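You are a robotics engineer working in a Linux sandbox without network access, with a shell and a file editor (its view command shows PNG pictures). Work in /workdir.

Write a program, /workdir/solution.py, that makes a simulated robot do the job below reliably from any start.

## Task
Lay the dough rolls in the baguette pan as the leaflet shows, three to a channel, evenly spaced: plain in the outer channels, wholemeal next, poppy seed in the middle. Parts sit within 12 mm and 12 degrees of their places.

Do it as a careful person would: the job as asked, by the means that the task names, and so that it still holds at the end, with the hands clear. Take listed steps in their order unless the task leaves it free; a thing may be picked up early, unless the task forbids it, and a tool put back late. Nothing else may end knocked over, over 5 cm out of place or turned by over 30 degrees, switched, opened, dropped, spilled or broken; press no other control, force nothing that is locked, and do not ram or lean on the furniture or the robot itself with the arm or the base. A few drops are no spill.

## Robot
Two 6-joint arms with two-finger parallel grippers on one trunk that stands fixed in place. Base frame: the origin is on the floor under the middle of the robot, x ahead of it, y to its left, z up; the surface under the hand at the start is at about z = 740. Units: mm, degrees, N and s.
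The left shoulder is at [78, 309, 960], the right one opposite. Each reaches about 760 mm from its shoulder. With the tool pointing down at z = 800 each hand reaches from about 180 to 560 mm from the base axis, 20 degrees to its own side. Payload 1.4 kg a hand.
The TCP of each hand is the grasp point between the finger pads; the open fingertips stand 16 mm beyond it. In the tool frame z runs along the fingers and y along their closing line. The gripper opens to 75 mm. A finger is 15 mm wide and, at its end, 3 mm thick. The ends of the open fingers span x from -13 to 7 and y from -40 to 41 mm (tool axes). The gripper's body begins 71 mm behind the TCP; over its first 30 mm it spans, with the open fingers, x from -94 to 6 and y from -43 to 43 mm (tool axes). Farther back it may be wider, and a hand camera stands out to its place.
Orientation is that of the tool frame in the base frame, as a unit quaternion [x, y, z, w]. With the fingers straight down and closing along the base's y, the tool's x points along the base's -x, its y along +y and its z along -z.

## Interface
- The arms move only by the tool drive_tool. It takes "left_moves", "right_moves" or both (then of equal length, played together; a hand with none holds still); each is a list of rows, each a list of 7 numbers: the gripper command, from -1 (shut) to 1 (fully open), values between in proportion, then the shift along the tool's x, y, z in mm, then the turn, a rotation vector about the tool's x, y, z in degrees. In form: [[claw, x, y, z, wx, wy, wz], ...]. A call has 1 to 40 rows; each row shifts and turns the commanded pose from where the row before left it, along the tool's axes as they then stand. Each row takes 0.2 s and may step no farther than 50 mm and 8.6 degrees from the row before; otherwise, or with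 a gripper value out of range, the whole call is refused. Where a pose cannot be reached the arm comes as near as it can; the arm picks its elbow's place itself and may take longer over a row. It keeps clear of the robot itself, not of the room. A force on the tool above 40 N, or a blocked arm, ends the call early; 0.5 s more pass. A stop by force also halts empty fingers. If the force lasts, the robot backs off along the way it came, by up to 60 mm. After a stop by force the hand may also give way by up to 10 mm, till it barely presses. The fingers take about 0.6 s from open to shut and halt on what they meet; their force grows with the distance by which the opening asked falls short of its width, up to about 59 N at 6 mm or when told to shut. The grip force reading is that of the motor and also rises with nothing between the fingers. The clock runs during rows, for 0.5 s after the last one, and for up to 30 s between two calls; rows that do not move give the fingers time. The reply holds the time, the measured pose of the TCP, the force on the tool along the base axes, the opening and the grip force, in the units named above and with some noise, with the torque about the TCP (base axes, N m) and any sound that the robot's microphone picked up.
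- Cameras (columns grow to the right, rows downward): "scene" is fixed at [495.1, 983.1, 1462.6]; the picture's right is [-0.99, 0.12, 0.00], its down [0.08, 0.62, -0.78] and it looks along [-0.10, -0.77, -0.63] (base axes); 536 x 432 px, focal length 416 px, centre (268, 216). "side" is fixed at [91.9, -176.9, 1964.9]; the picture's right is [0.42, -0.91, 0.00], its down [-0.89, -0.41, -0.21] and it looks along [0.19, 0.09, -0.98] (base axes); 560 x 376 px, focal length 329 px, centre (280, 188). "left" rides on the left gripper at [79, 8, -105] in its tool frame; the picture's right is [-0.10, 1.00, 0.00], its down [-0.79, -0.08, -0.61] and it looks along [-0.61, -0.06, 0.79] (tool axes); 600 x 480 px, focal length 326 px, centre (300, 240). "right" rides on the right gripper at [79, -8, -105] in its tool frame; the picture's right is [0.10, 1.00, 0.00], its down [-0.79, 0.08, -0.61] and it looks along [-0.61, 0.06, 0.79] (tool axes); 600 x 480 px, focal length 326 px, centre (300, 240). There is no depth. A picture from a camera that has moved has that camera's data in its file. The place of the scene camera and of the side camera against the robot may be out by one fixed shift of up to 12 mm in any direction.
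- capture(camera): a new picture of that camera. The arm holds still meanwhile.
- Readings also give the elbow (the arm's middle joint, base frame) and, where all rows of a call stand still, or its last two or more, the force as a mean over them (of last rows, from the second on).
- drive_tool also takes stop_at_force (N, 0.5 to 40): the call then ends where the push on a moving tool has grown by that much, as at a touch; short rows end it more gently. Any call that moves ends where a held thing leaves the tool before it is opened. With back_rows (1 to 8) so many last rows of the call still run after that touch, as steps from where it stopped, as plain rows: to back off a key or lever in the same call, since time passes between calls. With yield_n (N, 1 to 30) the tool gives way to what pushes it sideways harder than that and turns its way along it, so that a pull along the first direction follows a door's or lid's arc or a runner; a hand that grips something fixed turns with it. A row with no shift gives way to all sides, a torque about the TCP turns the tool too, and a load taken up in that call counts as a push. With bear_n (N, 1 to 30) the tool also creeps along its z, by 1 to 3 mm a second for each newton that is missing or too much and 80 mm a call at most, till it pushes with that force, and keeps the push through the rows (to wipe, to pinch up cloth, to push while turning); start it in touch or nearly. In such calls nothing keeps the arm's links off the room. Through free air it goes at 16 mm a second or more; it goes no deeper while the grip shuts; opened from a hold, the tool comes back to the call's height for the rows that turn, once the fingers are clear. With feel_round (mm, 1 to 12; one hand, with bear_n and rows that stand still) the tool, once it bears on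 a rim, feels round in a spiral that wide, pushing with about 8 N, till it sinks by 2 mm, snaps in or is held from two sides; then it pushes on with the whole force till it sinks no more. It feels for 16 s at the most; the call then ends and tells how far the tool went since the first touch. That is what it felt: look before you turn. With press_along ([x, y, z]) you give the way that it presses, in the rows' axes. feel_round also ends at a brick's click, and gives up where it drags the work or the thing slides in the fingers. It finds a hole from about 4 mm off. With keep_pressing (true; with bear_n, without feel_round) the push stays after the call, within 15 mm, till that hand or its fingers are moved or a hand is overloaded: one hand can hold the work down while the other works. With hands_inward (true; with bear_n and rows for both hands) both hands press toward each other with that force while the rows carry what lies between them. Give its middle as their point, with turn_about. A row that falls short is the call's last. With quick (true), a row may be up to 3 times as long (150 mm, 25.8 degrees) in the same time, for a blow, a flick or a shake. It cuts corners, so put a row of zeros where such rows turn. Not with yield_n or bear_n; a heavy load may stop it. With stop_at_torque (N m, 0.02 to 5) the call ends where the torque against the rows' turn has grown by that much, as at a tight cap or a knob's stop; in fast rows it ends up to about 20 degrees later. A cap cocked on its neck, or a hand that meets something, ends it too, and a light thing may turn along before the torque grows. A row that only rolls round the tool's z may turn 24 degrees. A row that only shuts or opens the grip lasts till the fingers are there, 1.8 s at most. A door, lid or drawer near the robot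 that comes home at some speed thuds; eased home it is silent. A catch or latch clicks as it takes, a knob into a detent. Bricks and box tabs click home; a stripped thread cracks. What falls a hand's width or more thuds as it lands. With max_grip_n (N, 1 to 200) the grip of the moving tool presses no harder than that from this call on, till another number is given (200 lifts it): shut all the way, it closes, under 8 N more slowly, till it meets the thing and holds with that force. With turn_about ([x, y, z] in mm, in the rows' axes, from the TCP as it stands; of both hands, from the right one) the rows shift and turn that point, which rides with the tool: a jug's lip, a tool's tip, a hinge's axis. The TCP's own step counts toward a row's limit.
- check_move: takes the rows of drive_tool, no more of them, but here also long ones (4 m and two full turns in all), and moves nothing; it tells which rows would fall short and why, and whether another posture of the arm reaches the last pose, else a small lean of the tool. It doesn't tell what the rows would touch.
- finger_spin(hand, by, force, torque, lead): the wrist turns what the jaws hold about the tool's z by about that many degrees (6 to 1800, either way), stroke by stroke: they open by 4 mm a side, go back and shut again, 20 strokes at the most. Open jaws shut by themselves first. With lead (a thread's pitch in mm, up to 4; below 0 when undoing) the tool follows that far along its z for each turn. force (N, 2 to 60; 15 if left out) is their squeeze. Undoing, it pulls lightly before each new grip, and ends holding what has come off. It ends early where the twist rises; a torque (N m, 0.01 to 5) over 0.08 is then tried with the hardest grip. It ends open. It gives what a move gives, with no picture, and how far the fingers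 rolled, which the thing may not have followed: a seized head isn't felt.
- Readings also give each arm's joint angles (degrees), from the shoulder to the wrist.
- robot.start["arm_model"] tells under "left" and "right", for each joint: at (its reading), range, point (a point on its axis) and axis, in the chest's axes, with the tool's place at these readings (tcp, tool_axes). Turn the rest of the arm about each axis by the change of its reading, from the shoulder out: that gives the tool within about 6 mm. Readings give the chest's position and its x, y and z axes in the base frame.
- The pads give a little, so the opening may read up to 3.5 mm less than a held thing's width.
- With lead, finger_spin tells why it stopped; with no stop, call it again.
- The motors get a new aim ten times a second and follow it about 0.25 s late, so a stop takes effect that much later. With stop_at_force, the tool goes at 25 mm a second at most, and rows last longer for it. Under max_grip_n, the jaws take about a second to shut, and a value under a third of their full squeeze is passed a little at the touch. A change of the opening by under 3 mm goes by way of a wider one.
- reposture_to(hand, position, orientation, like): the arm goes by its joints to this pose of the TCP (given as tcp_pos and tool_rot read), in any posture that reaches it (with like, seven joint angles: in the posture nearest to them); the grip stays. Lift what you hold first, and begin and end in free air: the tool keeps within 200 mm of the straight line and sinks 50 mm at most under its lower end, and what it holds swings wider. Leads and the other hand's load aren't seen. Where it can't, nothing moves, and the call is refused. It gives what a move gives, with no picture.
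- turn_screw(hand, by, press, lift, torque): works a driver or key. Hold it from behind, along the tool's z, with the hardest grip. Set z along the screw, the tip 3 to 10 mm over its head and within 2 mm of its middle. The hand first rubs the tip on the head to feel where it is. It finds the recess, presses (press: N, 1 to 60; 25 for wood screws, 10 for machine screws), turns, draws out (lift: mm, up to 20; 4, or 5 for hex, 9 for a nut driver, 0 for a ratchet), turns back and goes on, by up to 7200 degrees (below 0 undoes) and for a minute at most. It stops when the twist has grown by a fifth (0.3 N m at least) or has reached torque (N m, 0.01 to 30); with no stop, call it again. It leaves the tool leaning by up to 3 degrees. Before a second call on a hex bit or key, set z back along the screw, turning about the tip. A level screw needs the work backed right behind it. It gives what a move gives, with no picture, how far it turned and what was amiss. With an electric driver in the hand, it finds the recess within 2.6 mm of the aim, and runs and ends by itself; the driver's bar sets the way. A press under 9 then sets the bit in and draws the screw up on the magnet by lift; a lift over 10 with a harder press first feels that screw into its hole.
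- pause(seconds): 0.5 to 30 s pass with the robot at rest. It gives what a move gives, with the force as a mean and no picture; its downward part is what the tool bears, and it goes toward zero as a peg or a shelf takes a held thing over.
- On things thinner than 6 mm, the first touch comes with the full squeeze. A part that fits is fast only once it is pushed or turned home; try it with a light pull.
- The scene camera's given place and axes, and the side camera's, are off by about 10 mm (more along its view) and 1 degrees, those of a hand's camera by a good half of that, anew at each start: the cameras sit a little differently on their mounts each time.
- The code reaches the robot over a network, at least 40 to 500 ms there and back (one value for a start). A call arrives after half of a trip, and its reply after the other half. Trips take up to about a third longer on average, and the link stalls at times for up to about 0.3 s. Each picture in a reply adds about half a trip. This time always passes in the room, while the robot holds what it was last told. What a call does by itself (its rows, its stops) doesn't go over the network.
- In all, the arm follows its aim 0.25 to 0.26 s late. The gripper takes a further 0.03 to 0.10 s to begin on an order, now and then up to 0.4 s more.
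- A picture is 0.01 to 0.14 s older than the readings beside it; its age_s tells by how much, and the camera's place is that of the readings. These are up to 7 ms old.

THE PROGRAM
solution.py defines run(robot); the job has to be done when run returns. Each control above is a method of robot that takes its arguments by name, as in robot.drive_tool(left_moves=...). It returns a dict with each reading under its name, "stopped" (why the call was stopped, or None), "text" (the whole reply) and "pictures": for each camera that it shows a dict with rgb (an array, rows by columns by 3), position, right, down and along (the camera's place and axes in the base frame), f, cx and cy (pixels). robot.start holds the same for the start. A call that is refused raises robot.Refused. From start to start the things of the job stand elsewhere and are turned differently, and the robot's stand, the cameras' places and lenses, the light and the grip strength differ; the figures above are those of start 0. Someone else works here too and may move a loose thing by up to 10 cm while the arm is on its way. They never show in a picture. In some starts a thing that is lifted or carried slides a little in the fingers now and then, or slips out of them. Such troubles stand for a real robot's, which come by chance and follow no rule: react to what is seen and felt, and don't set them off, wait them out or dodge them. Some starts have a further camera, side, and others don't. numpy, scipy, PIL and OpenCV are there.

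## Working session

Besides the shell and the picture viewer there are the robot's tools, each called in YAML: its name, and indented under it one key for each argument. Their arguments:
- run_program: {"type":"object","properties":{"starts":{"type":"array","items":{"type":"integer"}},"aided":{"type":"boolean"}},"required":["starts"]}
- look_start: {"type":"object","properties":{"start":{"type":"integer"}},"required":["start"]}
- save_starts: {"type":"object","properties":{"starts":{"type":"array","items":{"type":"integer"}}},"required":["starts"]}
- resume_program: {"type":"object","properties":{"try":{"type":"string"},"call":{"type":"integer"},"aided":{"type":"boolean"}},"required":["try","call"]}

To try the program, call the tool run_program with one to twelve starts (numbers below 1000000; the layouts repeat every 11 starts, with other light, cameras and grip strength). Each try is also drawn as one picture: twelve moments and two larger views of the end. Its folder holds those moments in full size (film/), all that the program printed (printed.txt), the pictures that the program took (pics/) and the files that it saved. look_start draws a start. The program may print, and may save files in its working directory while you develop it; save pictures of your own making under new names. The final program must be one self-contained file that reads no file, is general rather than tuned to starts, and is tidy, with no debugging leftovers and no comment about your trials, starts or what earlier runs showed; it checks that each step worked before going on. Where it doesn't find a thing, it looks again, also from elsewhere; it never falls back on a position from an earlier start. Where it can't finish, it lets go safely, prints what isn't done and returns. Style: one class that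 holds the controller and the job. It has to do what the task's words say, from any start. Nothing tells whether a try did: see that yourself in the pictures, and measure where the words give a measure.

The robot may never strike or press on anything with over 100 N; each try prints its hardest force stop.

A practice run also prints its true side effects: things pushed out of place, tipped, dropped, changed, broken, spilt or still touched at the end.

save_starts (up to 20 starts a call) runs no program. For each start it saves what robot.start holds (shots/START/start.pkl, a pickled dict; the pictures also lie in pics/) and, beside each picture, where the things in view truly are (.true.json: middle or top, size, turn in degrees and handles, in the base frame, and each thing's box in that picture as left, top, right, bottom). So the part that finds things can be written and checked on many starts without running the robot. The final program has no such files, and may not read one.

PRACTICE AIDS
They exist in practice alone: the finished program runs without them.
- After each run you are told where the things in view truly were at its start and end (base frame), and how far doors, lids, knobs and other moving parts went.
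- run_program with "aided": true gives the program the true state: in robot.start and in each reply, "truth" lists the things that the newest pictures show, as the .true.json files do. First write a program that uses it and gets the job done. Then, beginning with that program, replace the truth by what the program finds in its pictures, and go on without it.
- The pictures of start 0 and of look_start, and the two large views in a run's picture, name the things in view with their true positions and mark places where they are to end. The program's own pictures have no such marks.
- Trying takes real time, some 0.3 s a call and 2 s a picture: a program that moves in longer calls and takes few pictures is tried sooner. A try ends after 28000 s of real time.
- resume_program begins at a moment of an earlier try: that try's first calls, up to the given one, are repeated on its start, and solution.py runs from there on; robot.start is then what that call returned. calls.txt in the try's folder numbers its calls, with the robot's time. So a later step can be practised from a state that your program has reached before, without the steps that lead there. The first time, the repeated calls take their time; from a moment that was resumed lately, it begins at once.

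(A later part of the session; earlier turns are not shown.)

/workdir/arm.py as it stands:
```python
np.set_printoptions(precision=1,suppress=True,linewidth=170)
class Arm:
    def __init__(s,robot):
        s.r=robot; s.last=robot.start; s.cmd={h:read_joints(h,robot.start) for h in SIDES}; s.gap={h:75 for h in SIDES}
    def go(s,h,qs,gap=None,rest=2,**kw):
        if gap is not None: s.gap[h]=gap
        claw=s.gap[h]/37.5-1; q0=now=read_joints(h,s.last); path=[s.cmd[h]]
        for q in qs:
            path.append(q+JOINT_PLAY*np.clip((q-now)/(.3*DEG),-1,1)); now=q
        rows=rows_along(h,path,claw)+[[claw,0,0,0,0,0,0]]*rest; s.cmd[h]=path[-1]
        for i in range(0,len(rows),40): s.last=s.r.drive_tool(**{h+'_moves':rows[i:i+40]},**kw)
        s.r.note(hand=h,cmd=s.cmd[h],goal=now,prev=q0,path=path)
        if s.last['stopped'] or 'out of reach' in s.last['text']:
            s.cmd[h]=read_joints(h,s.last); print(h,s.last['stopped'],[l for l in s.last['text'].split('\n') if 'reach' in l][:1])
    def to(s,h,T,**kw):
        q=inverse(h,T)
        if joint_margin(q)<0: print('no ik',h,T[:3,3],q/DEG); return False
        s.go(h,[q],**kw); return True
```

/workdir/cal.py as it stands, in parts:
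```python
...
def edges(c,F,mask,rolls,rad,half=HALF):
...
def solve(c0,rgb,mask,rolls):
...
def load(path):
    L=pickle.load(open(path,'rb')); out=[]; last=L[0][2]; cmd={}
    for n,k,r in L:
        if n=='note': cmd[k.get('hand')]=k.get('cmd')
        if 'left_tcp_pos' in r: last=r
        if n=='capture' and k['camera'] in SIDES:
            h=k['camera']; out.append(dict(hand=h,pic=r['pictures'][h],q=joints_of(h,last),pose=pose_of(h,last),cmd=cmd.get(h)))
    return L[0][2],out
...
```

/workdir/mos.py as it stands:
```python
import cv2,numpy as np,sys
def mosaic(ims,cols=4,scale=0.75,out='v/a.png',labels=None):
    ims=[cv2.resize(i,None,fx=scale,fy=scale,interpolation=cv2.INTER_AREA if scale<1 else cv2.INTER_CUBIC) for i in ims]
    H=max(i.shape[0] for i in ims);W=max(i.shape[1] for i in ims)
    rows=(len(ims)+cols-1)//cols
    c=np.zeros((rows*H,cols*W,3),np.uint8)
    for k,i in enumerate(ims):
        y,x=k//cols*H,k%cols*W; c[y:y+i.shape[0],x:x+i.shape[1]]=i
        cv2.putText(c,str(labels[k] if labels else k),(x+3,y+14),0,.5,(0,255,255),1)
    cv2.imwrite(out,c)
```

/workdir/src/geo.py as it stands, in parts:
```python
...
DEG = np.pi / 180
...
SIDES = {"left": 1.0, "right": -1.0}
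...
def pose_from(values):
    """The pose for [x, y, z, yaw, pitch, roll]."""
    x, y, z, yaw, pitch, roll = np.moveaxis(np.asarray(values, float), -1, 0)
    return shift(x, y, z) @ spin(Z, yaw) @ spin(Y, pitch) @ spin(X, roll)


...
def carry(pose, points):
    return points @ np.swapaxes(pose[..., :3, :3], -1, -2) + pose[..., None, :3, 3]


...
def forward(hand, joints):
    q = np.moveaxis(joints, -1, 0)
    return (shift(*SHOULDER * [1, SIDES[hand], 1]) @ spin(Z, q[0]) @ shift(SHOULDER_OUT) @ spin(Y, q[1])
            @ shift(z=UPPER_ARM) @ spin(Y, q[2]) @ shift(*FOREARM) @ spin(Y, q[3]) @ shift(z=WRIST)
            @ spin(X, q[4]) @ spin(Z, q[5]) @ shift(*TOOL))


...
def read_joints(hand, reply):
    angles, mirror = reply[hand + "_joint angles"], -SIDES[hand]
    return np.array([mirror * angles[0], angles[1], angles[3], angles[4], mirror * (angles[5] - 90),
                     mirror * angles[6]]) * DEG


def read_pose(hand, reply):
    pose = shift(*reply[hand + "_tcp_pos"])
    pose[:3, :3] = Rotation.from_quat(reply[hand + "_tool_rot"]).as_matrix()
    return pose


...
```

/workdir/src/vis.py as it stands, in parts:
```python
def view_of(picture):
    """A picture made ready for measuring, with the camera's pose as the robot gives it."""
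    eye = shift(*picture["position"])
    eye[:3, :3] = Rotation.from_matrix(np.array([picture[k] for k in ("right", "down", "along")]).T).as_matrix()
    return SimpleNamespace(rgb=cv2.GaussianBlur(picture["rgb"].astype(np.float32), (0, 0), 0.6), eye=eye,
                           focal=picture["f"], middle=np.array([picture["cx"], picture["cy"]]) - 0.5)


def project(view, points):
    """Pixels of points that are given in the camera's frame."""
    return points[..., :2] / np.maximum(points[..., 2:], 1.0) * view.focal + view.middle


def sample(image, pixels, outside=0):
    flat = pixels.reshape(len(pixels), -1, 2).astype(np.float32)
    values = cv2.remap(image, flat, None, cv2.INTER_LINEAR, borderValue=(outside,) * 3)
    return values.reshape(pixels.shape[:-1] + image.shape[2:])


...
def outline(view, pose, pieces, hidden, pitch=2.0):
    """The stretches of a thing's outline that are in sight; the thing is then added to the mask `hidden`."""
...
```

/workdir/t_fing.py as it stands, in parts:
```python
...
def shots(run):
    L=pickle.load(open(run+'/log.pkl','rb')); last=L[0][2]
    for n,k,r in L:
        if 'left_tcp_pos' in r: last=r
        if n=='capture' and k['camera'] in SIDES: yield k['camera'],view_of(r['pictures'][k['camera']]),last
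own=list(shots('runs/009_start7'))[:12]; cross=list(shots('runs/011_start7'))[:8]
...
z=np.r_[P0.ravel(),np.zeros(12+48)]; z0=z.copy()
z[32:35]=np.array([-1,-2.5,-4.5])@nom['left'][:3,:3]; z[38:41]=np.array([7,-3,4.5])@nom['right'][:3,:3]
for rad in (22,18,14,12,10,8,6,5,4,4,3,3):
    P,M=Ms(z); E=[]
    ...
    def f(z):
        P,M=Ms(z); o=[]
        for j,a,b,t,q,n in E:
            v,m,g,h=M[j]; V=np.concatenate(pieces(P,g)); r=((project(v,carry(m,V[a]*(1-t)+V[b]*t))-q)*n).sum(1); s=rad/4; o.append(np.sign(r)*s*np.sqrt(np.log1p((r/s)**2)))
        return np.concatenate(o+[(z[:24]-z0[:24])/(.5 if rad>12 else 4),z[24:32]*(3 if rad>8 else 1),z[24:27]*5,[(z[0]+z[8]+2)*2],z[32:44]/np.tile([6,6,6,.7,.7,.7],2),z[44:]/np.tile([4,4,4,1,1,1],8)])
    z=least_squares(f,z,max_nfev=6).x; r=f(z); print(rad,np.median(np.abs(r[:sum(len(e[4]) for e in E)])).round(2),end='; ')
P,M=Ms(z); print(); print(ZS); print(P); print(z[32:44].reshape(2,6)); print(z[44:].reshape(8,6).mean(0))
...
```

View /workdir/v/a.png

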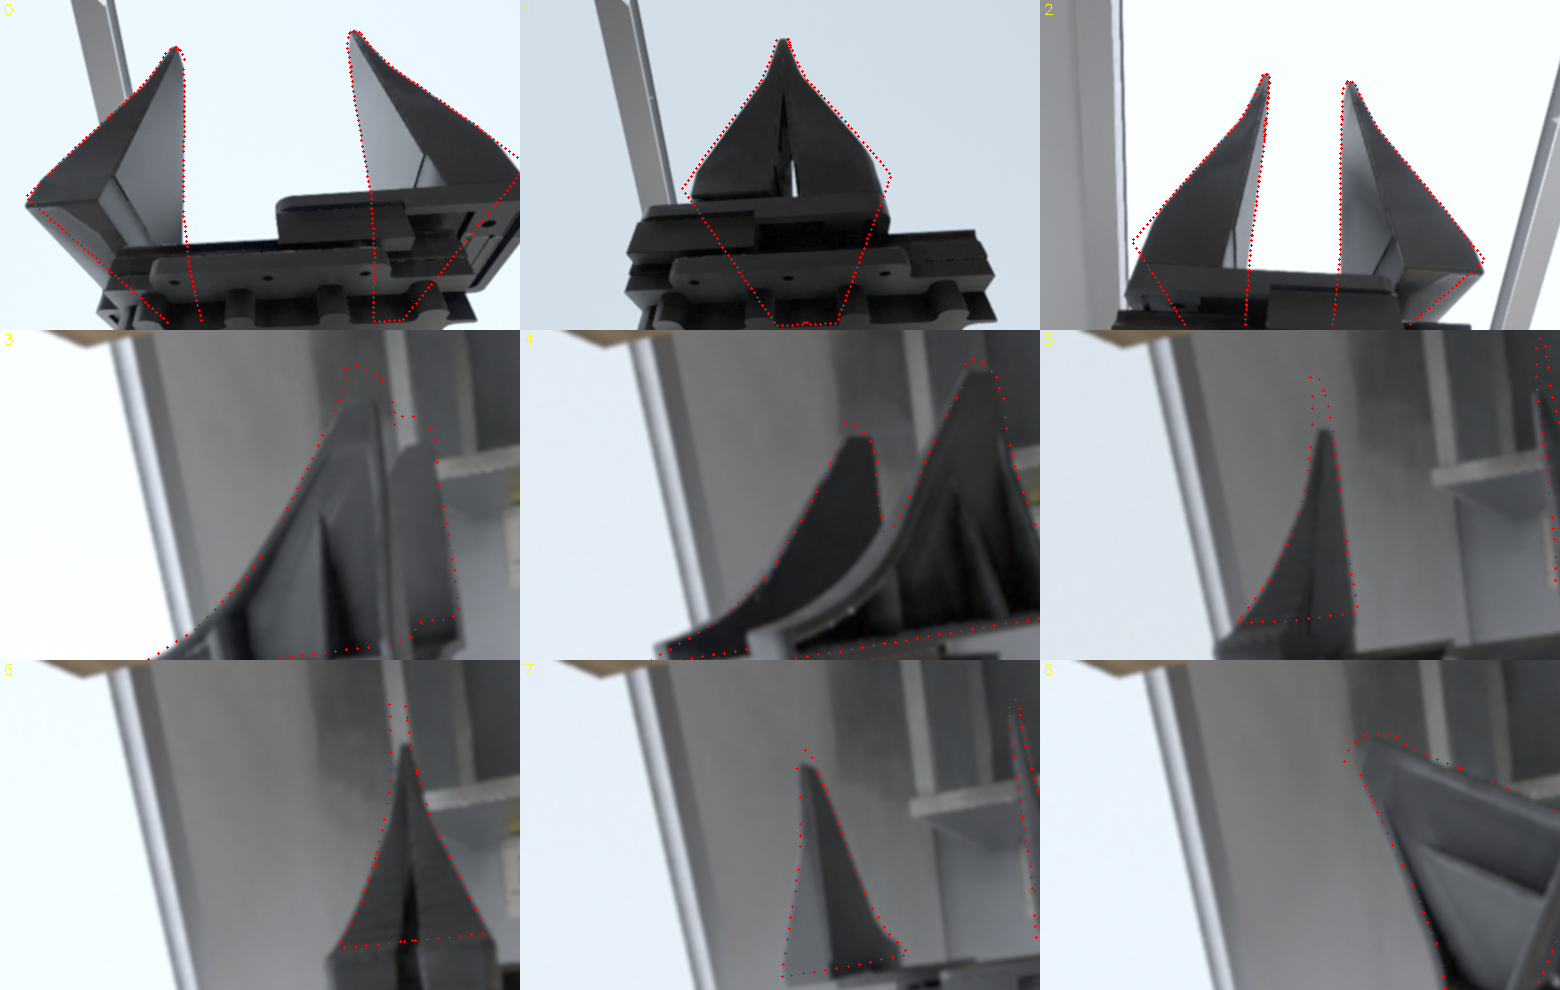

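```bash
cd /workdir; python - <<'E'
s=open('t_fing.py').read()
s=s.replace("for rad in (22,","""TIP={12:[(362,402),(415,445)],13:[(978,372),(858,437)],14:[(1325,430),(1540,392)],15:[(405,744)],16:[(808,765),(1015,718)],18:[(1365,752)]}
TIP={j:[(np.array([u%520,w%330])+.5)/2.2-.5+[110,10] for u,w in t] for j,t in TIP.items()}
def tipres(P,M):
    o=[]
    for j,ts in TIP.items():
        v,m,g,h=M[j]; p=project(v,carry(m,np.array([[(P[0,0]+P[1,0])/2,s*(g/2+1.2),16] for s in(1,-1)])))
        for t in ts: o.append(min(p-t,key=np.linalg.norm)*1.5)
    return o
for rad in (22,""").replace("np.concatenate(o+[(z[:24]","np.concatenate(o+tipres(P,M)+[[(z[0]-z[8]-10)*2],(z[:24]").replace("[4,4,4,1,1,1]","[8,8,8,1.2,1.2,1.2]")
open('t_fing.py','w').write(s)
E
python t_fing.py
```

```text
22 0.77; 18 0.63; 14 0.57; 12 0.5; 10 0.5; 8 0.45; 6 0.45; 5 0.46; 4 0.4; 4 0.4; 3 0.36; 3 0.38; 
[ 16.  12.   4.  -5. -20. -35. -50. -62.]
[[   4.3    8.7    8.3    5.6    6.9    6.1    5.7    1. ]
 [  -5.7   -7.9  -15.3  -22.8  -36.1  -50.8  -77.  -100.2]
 [   0.2    2.     3.6    6.2   10.    17.    23.2   26.2]
 [   0.1   -0.    -0.     0.3    1.1    1.3    1.1    0.9]]
[[-0.9  9.3 -0.7  0.2 -0.2  1.1]
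 [-2.4 -5.6  2.3 -0.1 -0.   1.9]]
[ 3.9  2.4 -4.2 -0.4  1.6  0.1]
```

View /workdir/v/a.png

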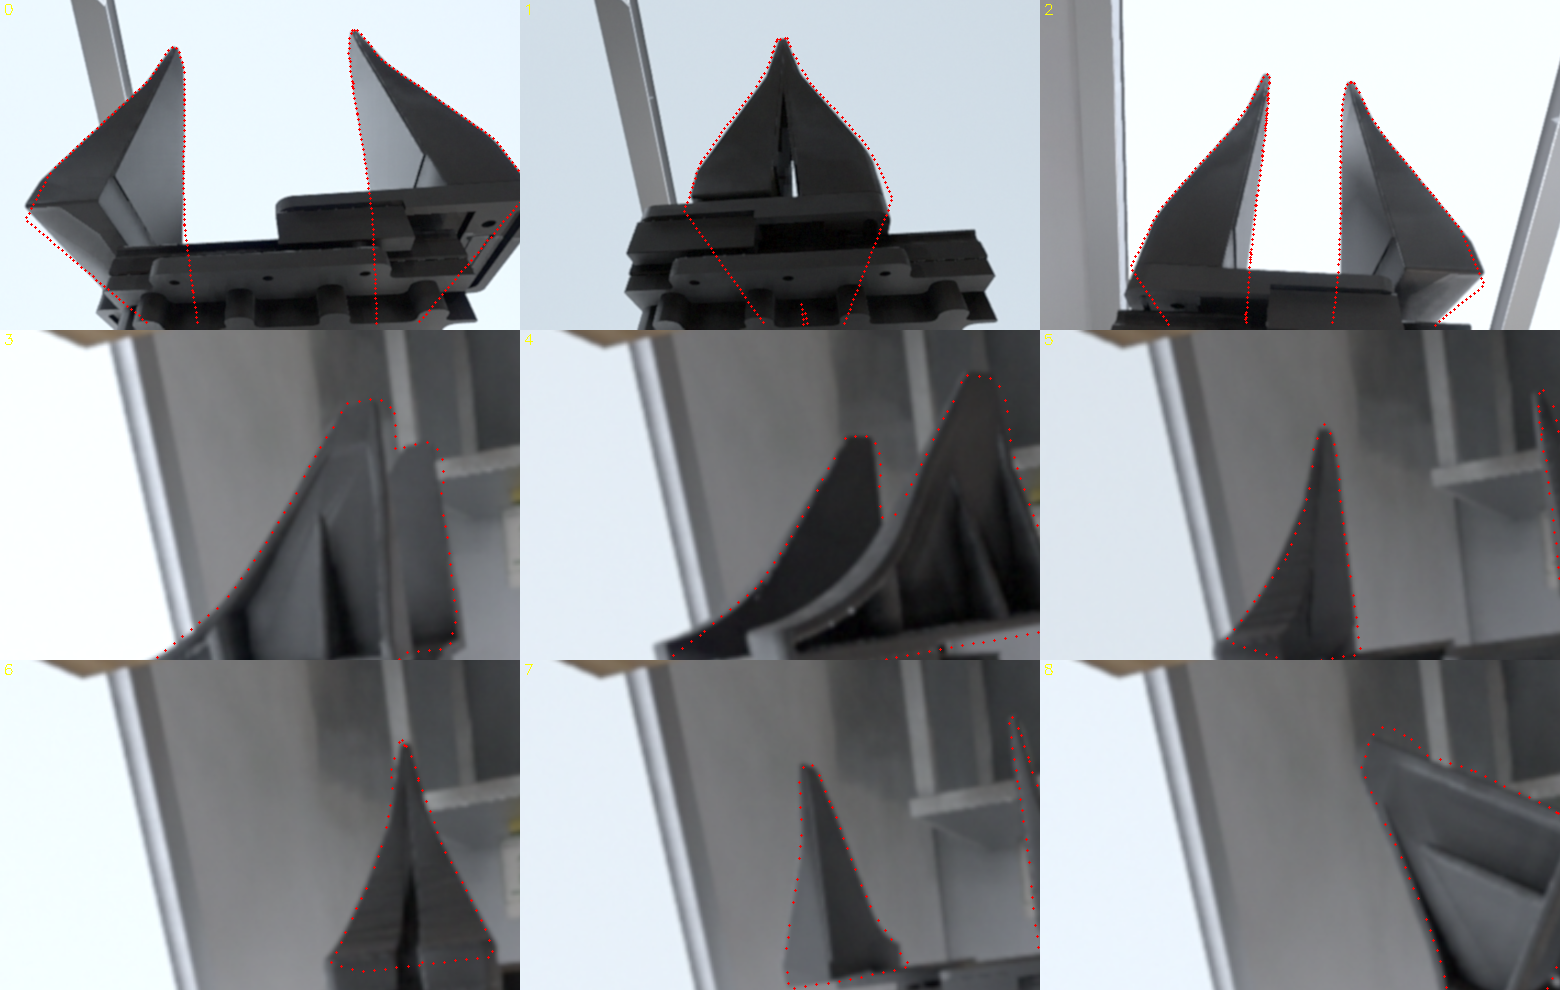

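```bash
cd /workdir; cat > src/shapes.py <<'E'


# The things, in their own frames. A roll's x is its axis; the pan's x runs across its channels.
TABLE = 740.0
ROLL_HALF, ROLL_RADIUS, ROLL_FLAT = 80.0, 17.0, 13.0
PAN_HALF, PAN_BAR, PAN_RAIL, PAN_RIDGE, PAN_FLOOR, CHANNEL = (205.0, 301.0), 9.0, 34.0, 30.0, 6.0, 78.0
BOARD_HALF, BOARD_TOP = (245.0, 95.0), 12.0

# A finger, section by section: z in the tool frame, the two ends of its width along x, its thickness.
FINGER = np.array([[16, 3.5, -6.5, 1.2], [12, 7, -9, 2.2], [-2, 7, -21, 5], [-20, 6.5, -36, 10.2],
                   [-52, 6, -80, 24], [-71, 2, -94, 26]])


def girth(along):
    """A roll's radius at a place along its axis."""
    return ROLL_RADIUS * (1 - np.minimum(np.abs(along) / ROLL_HALF, 1) ** 2.6) ** 0.555


def grid(*axes):
    return np.stack(np.meshgrid(*axes, indexing="ij"), -1).reshape(-1, len(axes)).astype(float)


def span(half, count=13):
    return np.linspace(-half, half, count)


def roll_pieces():
    arc, around = grid(np.linspace(0, np.pi, 41), np.arange(32) * np.pi / 16).T
    along = ROLL_HALF * np.cos(arc)
    return [np.c_[along, girth(along) * np.cos(around), girth(along) * np.sin(around)]]


def pan_pieces():
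    width, length = PAN_HALF
    pieces = [grid(span(width), span(length), [0, PAN_BAR])]
    pieces += [grid([side * (width - 6), side * width], span(length - 6), [0, PAN_RAIL]) for side in (1, -1)]
    for ridge in np.arange(-1.5, 2) * CHANNEL:
        pieces.append(np.r_[grid([ridge - 2, ridge + 2], span(length - 6), [PAN_RIDGE]),
                            grid([ridge - 22, ridge + 22], span(length - 6), [PAN_BAR])])
    return pieces


def board_pieces():
    return [grid(span(BOARD_HALF[X]), span(BOARD_HALF[Y]), [0, BOARD_TOP])]


def finger_pieces(gap):
    pieces = []
    for side in (1, -1):
        rings = [np.array([[front, gap / 2, z], [front, gap / 2 + thick, z], [back, gap / 2, z],
                           [back, gap / 2 + min(thick, 2 + thick / 2), z]]) * [1, side, 1]
                 for z, front, back, thick in FINGER]
        pieces += [np.r_[a, b] for a, b in zip(rings, rings[1:])]
    return pieces


def gripper_body(gap):
    return grid([-94, 6], np.array([-1, 1]) * max(46, gap / 2 + 27), [-101, -57])
E
cat > src/edge.py <<'E'


def edge_scores(view, kind, pixels, normals, reach):
    """How much each pixel step along the normals, from -reach to reach, looks like the rim of such a thing."""
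    steps = np.arange(-reach - 2, reach + 3)
    strips = sample(view.rgb, pixels[:, :, None] + normals[:, :, None] * steps[:, None])
    colour = strips.mean(1)
    level = colour.mean((1, 2))[:, None] + 25

    def rise(values):
        return (values[:, 4:] + values[:, 3:-1] - values[:, 1:-3] - values[:, :-4]) / level

    light, warmth = rise(colour.mean(-1)), rise(colour[..., 0] - colour[..., 2])
    if kind == "pan":
        scores = np.maximum(warmth, 0) * 5
    elif kind == "board":
        scores = np.maximum(light + warmth / 2, 0) * 4
    elif kind == "fingers":
        scores = np.hypot(np.maximum(light, 0), np.maximum(warmth, 0)) * 4
    elif kind == "poppy":
        scores = np.maximum(warmth, 0) * 5 + np.maximum(-rise(strips.mean(-1).std(1)), 0) * 4
    else:
        scores = np.hypot(light, warmth * 1.5) * 6
    return np.log1p(scores)


def nearest_edges(scores, expected, spread):
    """The best edge on each profile near where it is expected: its offset in pixels and its strength."""
    reach = scores.shape[1] // 2
    offsets = np.arange(1 - reach, reach)
    before, here, after = scores[:, :-2], scores[:, 1:-1], scores[:, 2:]
    weighted = here * (here >= before) * (here >= after) * np.exp(-0.5 * ((offsets - expected[:, None]) / spread) ** 2)
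    rows, best = np.arange(len(scores)), weighted.argmax(1)
    before, here, after = before[rows, best], here[rows, best], after[rows, best]
    fine = np.clip((after - before) / (2 * (2 * here - before - after) + 1e-6), -0.5, 0.5)
    return offsets[best] + fine, np.where(weighted[rows, best] > 0, here, 0.0)


def likeliest_shift(scores, effects, rng):
    """Random search for the unit-normal error whose `effects` (pixels a profile) put most profiles on edges."""
    reach = scores.shape[1] // 2
    rows = np.arange(len(scores))
    _, strengths, axes = np.linalg.svd(effects, full_matrices=False)
    axes = axes[:max(int((strengths > 0.7 * np.sqrt(len(scores))).sum()), 1)]
    effects = effects @ axes.T
    sizes = np.sqrt((effects ** 2).mean(0))
    blur = max(np.linalg.norm(sizes) / 3, 1.5)
    tries = np.r_[np.zeros((1, len(axes))), rng.normal(size=(1500, len(axes))) * 1.2]
    while True:
        soft = cv2.GaussianBlur(cv2.dilate(scores, np.ones((1, 2 * int(blur / 2) + 1))), (0, 1), blur / 2)
        soft = np.pad(soft - soft.mean(1, keepdims=True), ((0, 0), (1, 1)))
        columns = np.clip(np.round(tries @ effects.T).astype(int) + reach + 1, 0, 2 * reach + 2)
        merit = soft[rows, columns].sum(1) - 0.5 * (tries ** 2).sum(1)
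        tries = tries[np.argsort(-merit)[:25]]
        if blur <= 1.5:
            return tries[0] @ axes
        tries = np.r_[tries, tries.repeat(24, 0) + rng.normal(size=(600, len(axes))) * np.minimum(blur / 2 / sizes, 0.6)]
        blur = max(blur * 0.6, 1.5)
E
cat > src/see.py <<'E'


def spreads(mm, degrees):
    return np.r_[np.broadcast_to(mm, 3), np.broadcast_to(degrees, 3) * DEG]


class Seeing:
    def __init__(self, robot):
        self.robot = robot
        self.reply = robot.start
        self.rng = np.random.default_rng(0)
        self.mean, self.cov = np.zeros((0, 6)), np.zeros((0, 0))
        self.pan, self.boards, self.rolls = None, [], []
        self.arms = {}
        for hand in SIDES:
            joints = read_joints(hand, robot.start)
            self.arms[hand] = SimpleNamespace(
                aim=joints, gap=75.0, held=None, seen_at=joints,
                mount=np.linalg.inv(read_pose(hand, robot.start)) @ view_of(robot.start["pictures"][hand]).eye,
                blocks=[self.new_block(np.zeros(6), spread) for spread in ARM_SPREADS])

    # ---- What is known: one joint Gaussian over the arms' errors and the poses of all things, six numbers a block.

    def new_block(self, values, spread):
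        self.mean = np.r_[self.mean, [values]]
        self.cov = np.pad(self.cov, (0, 6))
        self.set_block(len(self.mean) - 1, values, spread)
        return len(self.mean) - 1

    def set_block(self, block, values, spread):
        index = np.arange(6) + 6 * block
        self.mean[block] = values
        self.cov[index], self.cov[:, index] = 0, 0
        self.cov[index, index] = np.asarray(spread) ** 2

    def spread_of(self, thing):
        return np.sqrt(np.diag(self.cov)).reshape(-1, 6)[thing.block]

    def pose_of(self, thing):
        return pose_from(self.mean[thing.block])

    def joint_errors(self, hand, joints, errors=None):
        offset, flex, drift, _ = np.moveaxis(self.mean[self.arms[hand].blocks] if errors is None else errors, -2, 0)
        return offset + flex * joint_loads(joints) + drift

    def tool(self, hand):
        """Where the tool truly is."""
        joints = read_joints(hand, self.reply)
        return forward(hand, joints + self.joint_errors(hand, joints))

    def drift(self, hand, joints):
        """Forgets the part of the joints' errors that changes from posture to posture."""
        arm = self.arms[hand]
        moved = np.abs(joints - arm.seen_at)
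        keep = np.exp(-moved / (12 * DEG) - moved.max() / (90 * DEG) - 0.03)
        index = np.arange(6) + 6 * arm.blocks[2]
        self.mean[arm.blocks[2]] *= keep
        self.cov[index] *= keep[:, None]
        self.cov[:, index] *= keep
        self.cov[index, index] += ARM_SPREADS[2] ** 2 * (1 - keep ** 2)
        arm.seen_at = joints

    # ---- Measuring outlines in a hand camera's picture.

    def sight(self, view, things):
        """For each thing, the visible stretches of its outline and how they move with what is estimated."""
        arm = self.arms[view.hand]
        nudges = np.r_[np.zeros((1, 24)), np.eye(24) * 1e-4].reshape(-1, 4, 6)
        errors = self.mean[arm.blocks] + nudges
        from_tool = np.linalg.inv(arm.mount @ pose_from(errors[:, 3]))
        from_room = from_tool @ np.linalg.inv(
            forward(view.hand, view.joints + self.joint_errors(view.hand, view.joints, errors)))
        view.eye = np.linalg.inv(from_room[0])
        hidden = np.zeros(view.rgb.shape[:2], np.uint8)
        outline(view, from_tool[0], [gripper_body(view.gap)], hidden)
        layers = {"fingers": 0, "pan": 3e3, "board": 4e3}
        sights = []
        for thing in sorted(things, key=lambda t: layers.get(t.kind, 1 if t is arm.held else np.linalg.norm(
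                self.mean[t.block, :3] - view.eye[:3, 3]))):
            columns = np.add.outer(6 * np.array(arm.blocks), np.arange(6)).ravel()
            poses = from_tool
            if thing.kind != "fingers":
                own = pose_from(self.mean[thing.block] + nudges[:7, 0])
                frames = from_tool if thing is arm.held else from_room
                poses = np.r_[frames @ own[0], frames[0] @ own[1:]]
                columns = np.r_[columns, 6 * thing.block + np.arange(6)]
            if thing.kind == "pan":
                outline(view, from_room[0], [PLATFORM], hidden)
            points, pixels, normals = outline(view, poses[0], thing.pieces, hidden, 3.0 if thing.kind in layers else 2.0)
            seen = carry(poses, points)
            near = seen[0, :, Z] < (750 if thing.kind in layers else 560)
            if near.sum() < 4:
                continue
            across = (project(view, seen[:, near]) * normals[near, 2]).sum(-1)
            effects = np.zeros((near.sum(), self.mean.size))
            effects[:, columns] = (across[1:] - across[0]).T / 1e-4
            sights.append(SimpleNamespace(thing=thing, points=points[near], pixels=pixels[near], normals=normals[near],
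                                          effects=effects, pose=poses[0], depths=seen[0, near, Z]))
        return sights

    def align(self, view, things):
        """Updates the estimate by the things' outlines in a view; returns what was seen of each."""
        prior, root = self.mean.copy(), np.linalg.cholesky(self.cov)
        error, known = np.zeros(len(root)), np.eye(len(root))
        groups = [[t for t in things if t.kind == "fingers"],
                  [t for t in things if t.kind != "fingers" and t is not self.arms[view.hand].held]]
        for group in groups + [[t] for t in things if t.kind in KINDS and self.spread_of(t)[:2].max() > 2.5]:
            sights = [s for s in self.sight(view, things) if any(s.thing is t for t in group)]
            if not sights:
                continue
            doubt = np.linalg.inv(np.linalg.cholesky(known)).T
            effects = np.concatenate([s.effects for s in sights]) @ root
            reach = int(np.clip(3.5 * np.sqrt(((effects @ doubt) ** 2).sum(1).mean()), 6, 70))
            scores = np.concatenate([edge_scores(view, s.thing.kind, s.pixels, s.normals, reach) for s in sights])
            error += doubt @ likeliest_shift(scores, effects @ doubt, self.rng)
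            known += effects.T @ effects / len(effects) / 2.0 ** 2
            self.mean = prior + (root @ error).reshape(-1, 6)
        for spread in (5.0, 3.5, 2.5, 2.0, 1.5):
            sights = self.sight(view, things)
            for s in sights:
                scores = edge_scores(view, s.thing.kind, s.pixels, s.normals, int(2 * spread) + 4)
                s.misses, s.strengths = nearest_edges(scores, -self.flat_cut(view, s), spread)
                s.misses += self.flat_cut(view, s)
            effects = np.concatenate([s.effects for s in sights]) @ root
            misses = np.concatenate([s.misses for s in sights])
            trust = np.concatenate([np.clip(s.strengths - 0.3, 0, 1) / EDGE_NOISE.get(s.thing.kind, 1.0) ** 2
                                    for s in sights])
            aims, left = misses + effects @ error, misses
            for _ in range(3):
                weights = trust / (1 + (left / (spread / 2)) ** 2) ** 2
                known = np.eye(len(root)) + effects.T @ (effects * weights[:, None])
                error = np.linalg.solve(known, effects.T @ (weights * aims))
                left = aims - effects @ error
            self.mean = prior + (root @ error).reshape(-1, 6)
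        self.cov = root @ np.linalg.solve(known, root.T)
        self.cov = (self.cov + self.cov.T) / 2
        for s, part in zip(sights, np.split(left, np.cumsum([len(s.misses) for s in sights]))):
            s.misses = part
            s.found = (np.abs(part) < 1.5) & (s.strengths > 0.45)
        return sights

    def flat_cut(self, view, sight):
        return np.zeros(len(sight.points))


def joint_loads(joints):
    """The pull of gravity on each joint, about 1 with the arm stretched out level."""
    _, shoulder, elbow, wrist, yaw, roll = np.moveaxis(joints, -1, 0)
    hand = np.sin(shoulder + elbow + wrist) * np.cos(yaw)
    fore = 0.7 * np.sin(shoulder + elbow - 0.24) + 0.3 * hand
    return np.stack([0 * yaw, 0.5 * np.sin(shoulder) + 0.5 * fore, fore, hand, np.sin(yaw), 0 * roll], -1)


KINDS = ("plain", "wholemeal", "poppy")
PLATFORM = grid([-120, 162], span(430), [833, 893])
ARM_SPREADS = [np.array([1.5, 2, 2, 2, 2, 3]) * DEG, np.array([0.01, 1, 1, 1, 0.5, 0.01]) * DEG,
               np.array([0.4, 0.4, 0.4, 0.5, 0.5, 0.8]) * DEG, spreads(6.0, 0.7)]
EDGE_NOISE = {"pan": 2.0, "board": 2.0, "fingers": 4.0, "poppy": 1.8, "plain": 1.2, "wholemeal": 1.2}
E
cat > off.py <<'E'
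import pickle,sys,time,glob
for f in ('geo','vis','shapes','edge','see'): exec(open(f'src/{f}.py').read())
from mos import mosaic
np.set_printoptions(precision=1,suppress=True,linewidth=190)
def shots(run):
    L=pickle.load(open(run+'/log.pkl','rb')); last=L[0][2]; out=[]; note=None
    for n,k,r in L:
        if 'left_tcp_pos' in r: last=r
        if n=='note': note=k
        if n=='capture' and k['camera'] in SIDES:
            h=k['camera']; v=view_of(r['pictures'][h]); v.hand=h; v.joints=read_joints(h,last); v.gap=last[h+'_finger_gap']; v.note=note; v.reply=last; out.append(v)
    return SimpleNamespace(start=L[0][2]),out
def draw(v,sights,K=1):
    im=np.clip((v.rgb[...,::-1]/255)**.75*270,0,255).astype(np.uint8); im=cv2.resize(im,None,fx=K,fy=K).copy()
    for s in sights:
        for p,ok in zip(s.pixels[:,2],s.found): cv2.circle(im,tuple(np.round((p+.5)*K-.5).astype(int).tolist()),1,(0,255,0) if ok else (0,0,255),-1)
    return im
def kind_of(t): return [k for k in KINDS if k in t['name']][0]
def axis_of(t):
    return np.array(t['centre'],float)-[0,0,2*np.cos(t['tilt']*DEG)]
E
cat > t_b.py <<'E'
exec(open('off.py').read())
import os
out={}
for run in sorted(glob.glob('runs/014_*')):
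    robot,V=shots(run); S=Seeing(robot); T=robot.start['truth']; pan=[t for t in T if 'pan' in t['name']][0]
    things=[SimpleNamespace(kind='pan',pieces=pan_pieces(),block=S.new_block([*pan['centre'][:2],740,0,0,0],spreads([.4,.4,.1],[.1,.01,.01])))]
    for t in T:
        if 'roll' in t['name'] and t['tilt']<3: things.append(SimpleNamespace(kind=kind_of(t),pieces=roll_pieces(),block=S.new_block([*axis_of(t),t['yaw']*DEG,0,0],spreads([.5,.5,.2],[.5,.3,.01]))))
    ims=[]; t0=time.time(); log=[]
    for v in V:
        S.drift(v.hand,v.joints); f=SimpleNamespace(kind='fingers',pieces=finger_pieces(v.gap),block=0)
        s=S.align(v,things+[f]); ims.append(draw(v,s)); S.sight(v,[])
        log.append(round(10*np.concatenate([x.found for x in s if x.thing.kind!='fingers']+[[0]]).mean()))
        v.n=sum(x.thing.kind in KINDS and x.found.sum()>15 for x in s)
    print(run,round(time.time()-t0),''.join(map(str,log)),*[S.mean[S.arms[h].blocks[3]]/spreads(1,1) for h in SIDES])
    out[run]=[(v.eye,v.n) for v in V]
    if run.endswith('t0'): mosaic(ims[:15]+ims[-1:],cols=4,scale=.66)
pickle.dump(out,open('eyes.pkl','wb'))
E
python t_b.py
```

```text
runs/014_start0 3 999101099108897972989887999777906 [-3.  -2.2 -1.8  0.4  0.4 -0.2] [ 0.8 -0.1  8.8  0.1  0.1 -0.1]
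runs/014_start1 3 89898785287689188898888777671 [ 2.  -0.2  0.6  0.2  0.1  0. ] [ 3.  -2.9  1.7 -0.4  0.2  0. ]
runs/014_start10 3 98101091010767789888899969767777104 [ 3.5  3.4  7.6  0.3  0.2 -0.4] [-2.  -2.3  2.7  0.1  0.4 -0.3]
runs/014_start2 3 991098789887799810999789910888628 [ 2.1 -4.8  5.  -0.1 -0.2 -0. ] [-6.2 -3.8 -1.5  0.3  0.5 -0.1]
runs/014_start3 3 98899899888970188881089109777703 [-0.2  0.  -3.9  0.2  0.1 -0.2] [1.7 1.3 3.  0.3 0.7 0. ]
runs/014_start5 3 999878810876790599987891010787939 [-7.9 -0.1  3.3 -0.1 -0.4 -0.4] [ 3.3  0.3 -0.2 -0.1 -0.1 -0.1]
runs/014_start6 3 99998810107788913879788769768617 [-4.9 -0.4  2.7  0.2 -0.2 -0.5] [-0.8  3.9 -4.   0.4  0.2 -0.1]
runs/014_start8 3 991099899588784498898889877793 [-6.3 -6.1 -5.4 -0.  -0.3  0.4] [ 2.2  0.5  8.3 -0.   0.1 -0.8]
runs/014_start9 3 999977983897661678657883575691 [ 1.9 -0.9 -3.   0.1  0.3  0.2] [-4.7  4.2  6.3  0.2  0.  -0.1]
```

View /workdir/v/a.png

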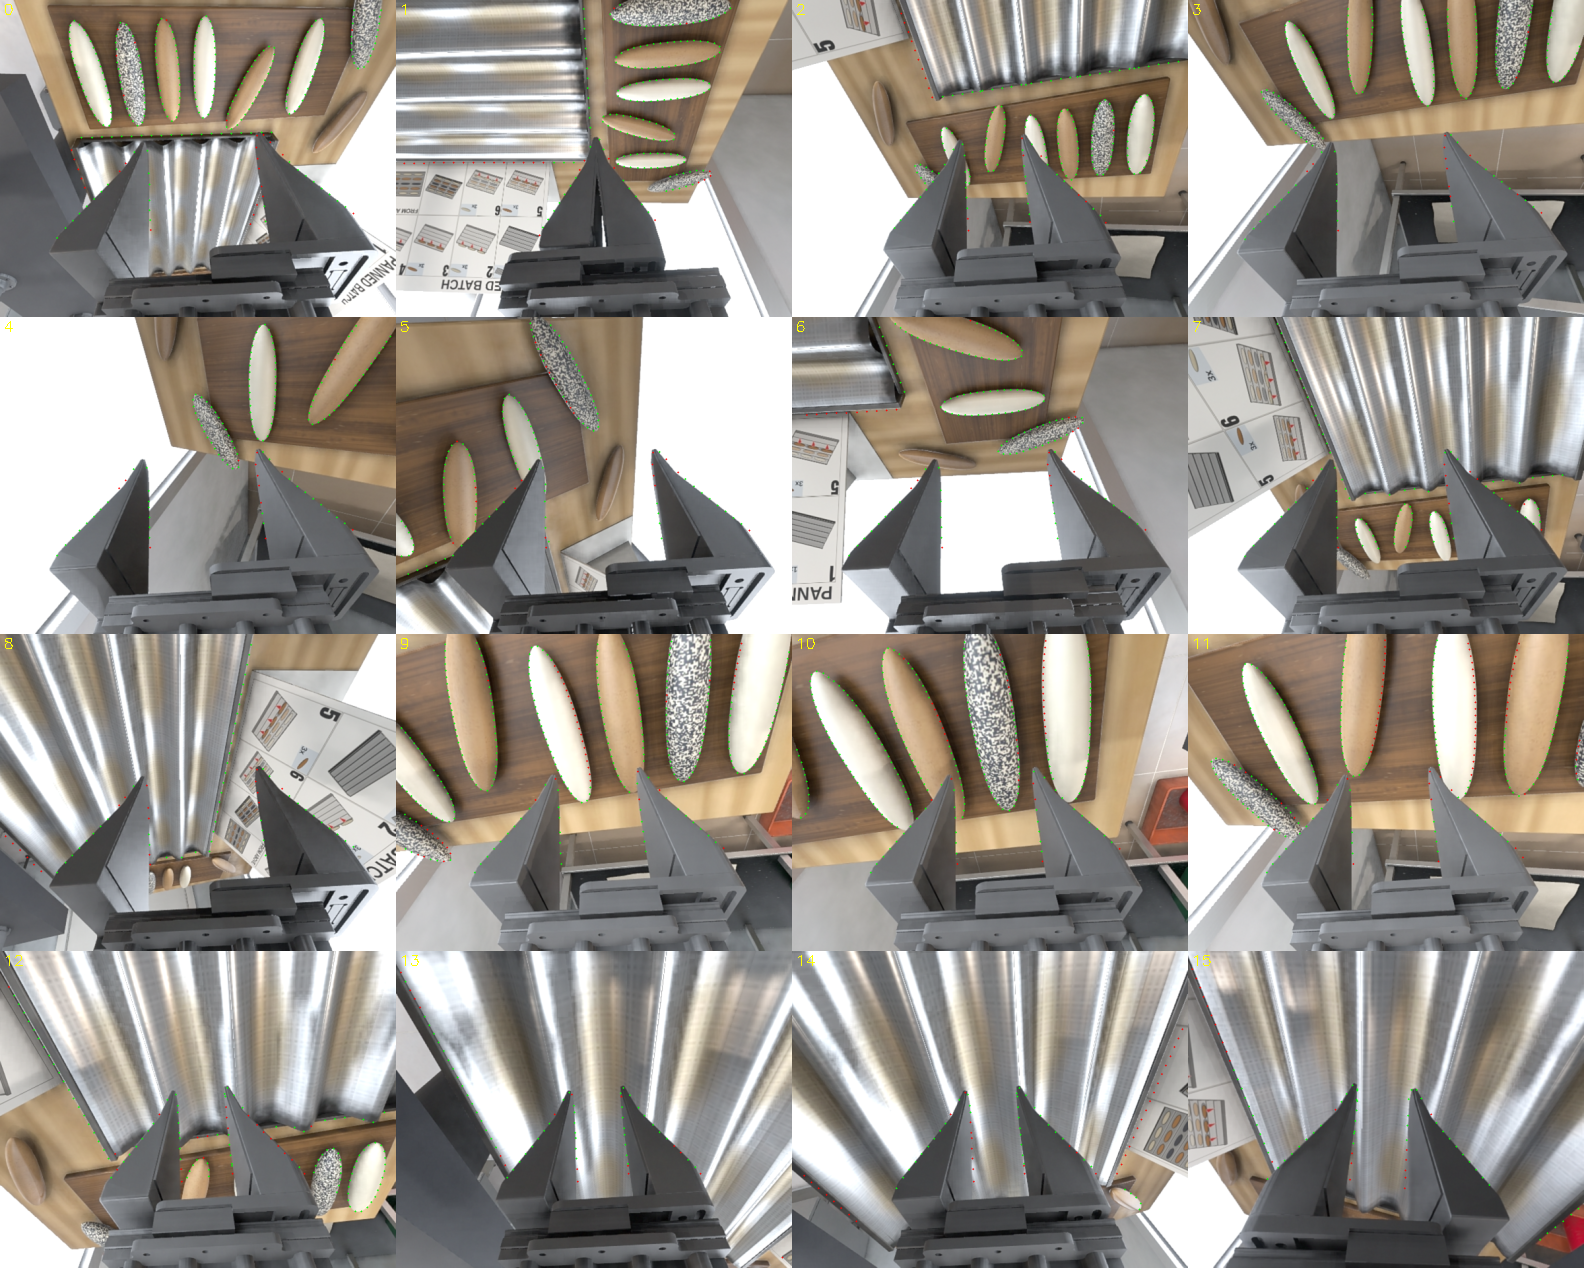

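```bash
cd /workdir; ls; ls src runs shots | head -100; wc -l src/*.py off.py t_b.py arm.py exp8.py
```

```text
arm.py
cal.py
cal2.py
cal3.py
cams7.pkl
exp6.py
exp7.py
exp8.py
eyes.pkl
mos.py
off.py
old
pics
runs
shots
solution.py
src
start0
t_a.py
t_b.py
t_fing.py
t_top.py
v
runs:
002_start0
003_start0
004_start0
005_start7
006_start7
007_start7
008_start7
009_start7
011_start7
012_start3
013_start3
014_start0
014_start1
014_start10
014_start2
014_start3
014_start5
014_start6
014_start8
014_start9

shots:
0
1
10
1007
11
12
13
14
15
16
17
18
19
2
20
20010
21
3
333331
4
4242
5
500001
6
7
777
8
9
99999

src:
edge.py
geo.py
kin.py
log.py
see.py
shapes.py
vis.py
   58 src/edge.py
  122 src/geo.py
   65 src/kin.py
   11 src/log.py
  158 src/see.py
   58 src/shapes.py
   68 src/vis.py
   20 off.py
   18 t_b.py
   18 arm.py
   23 exp8.py
  619 total
```

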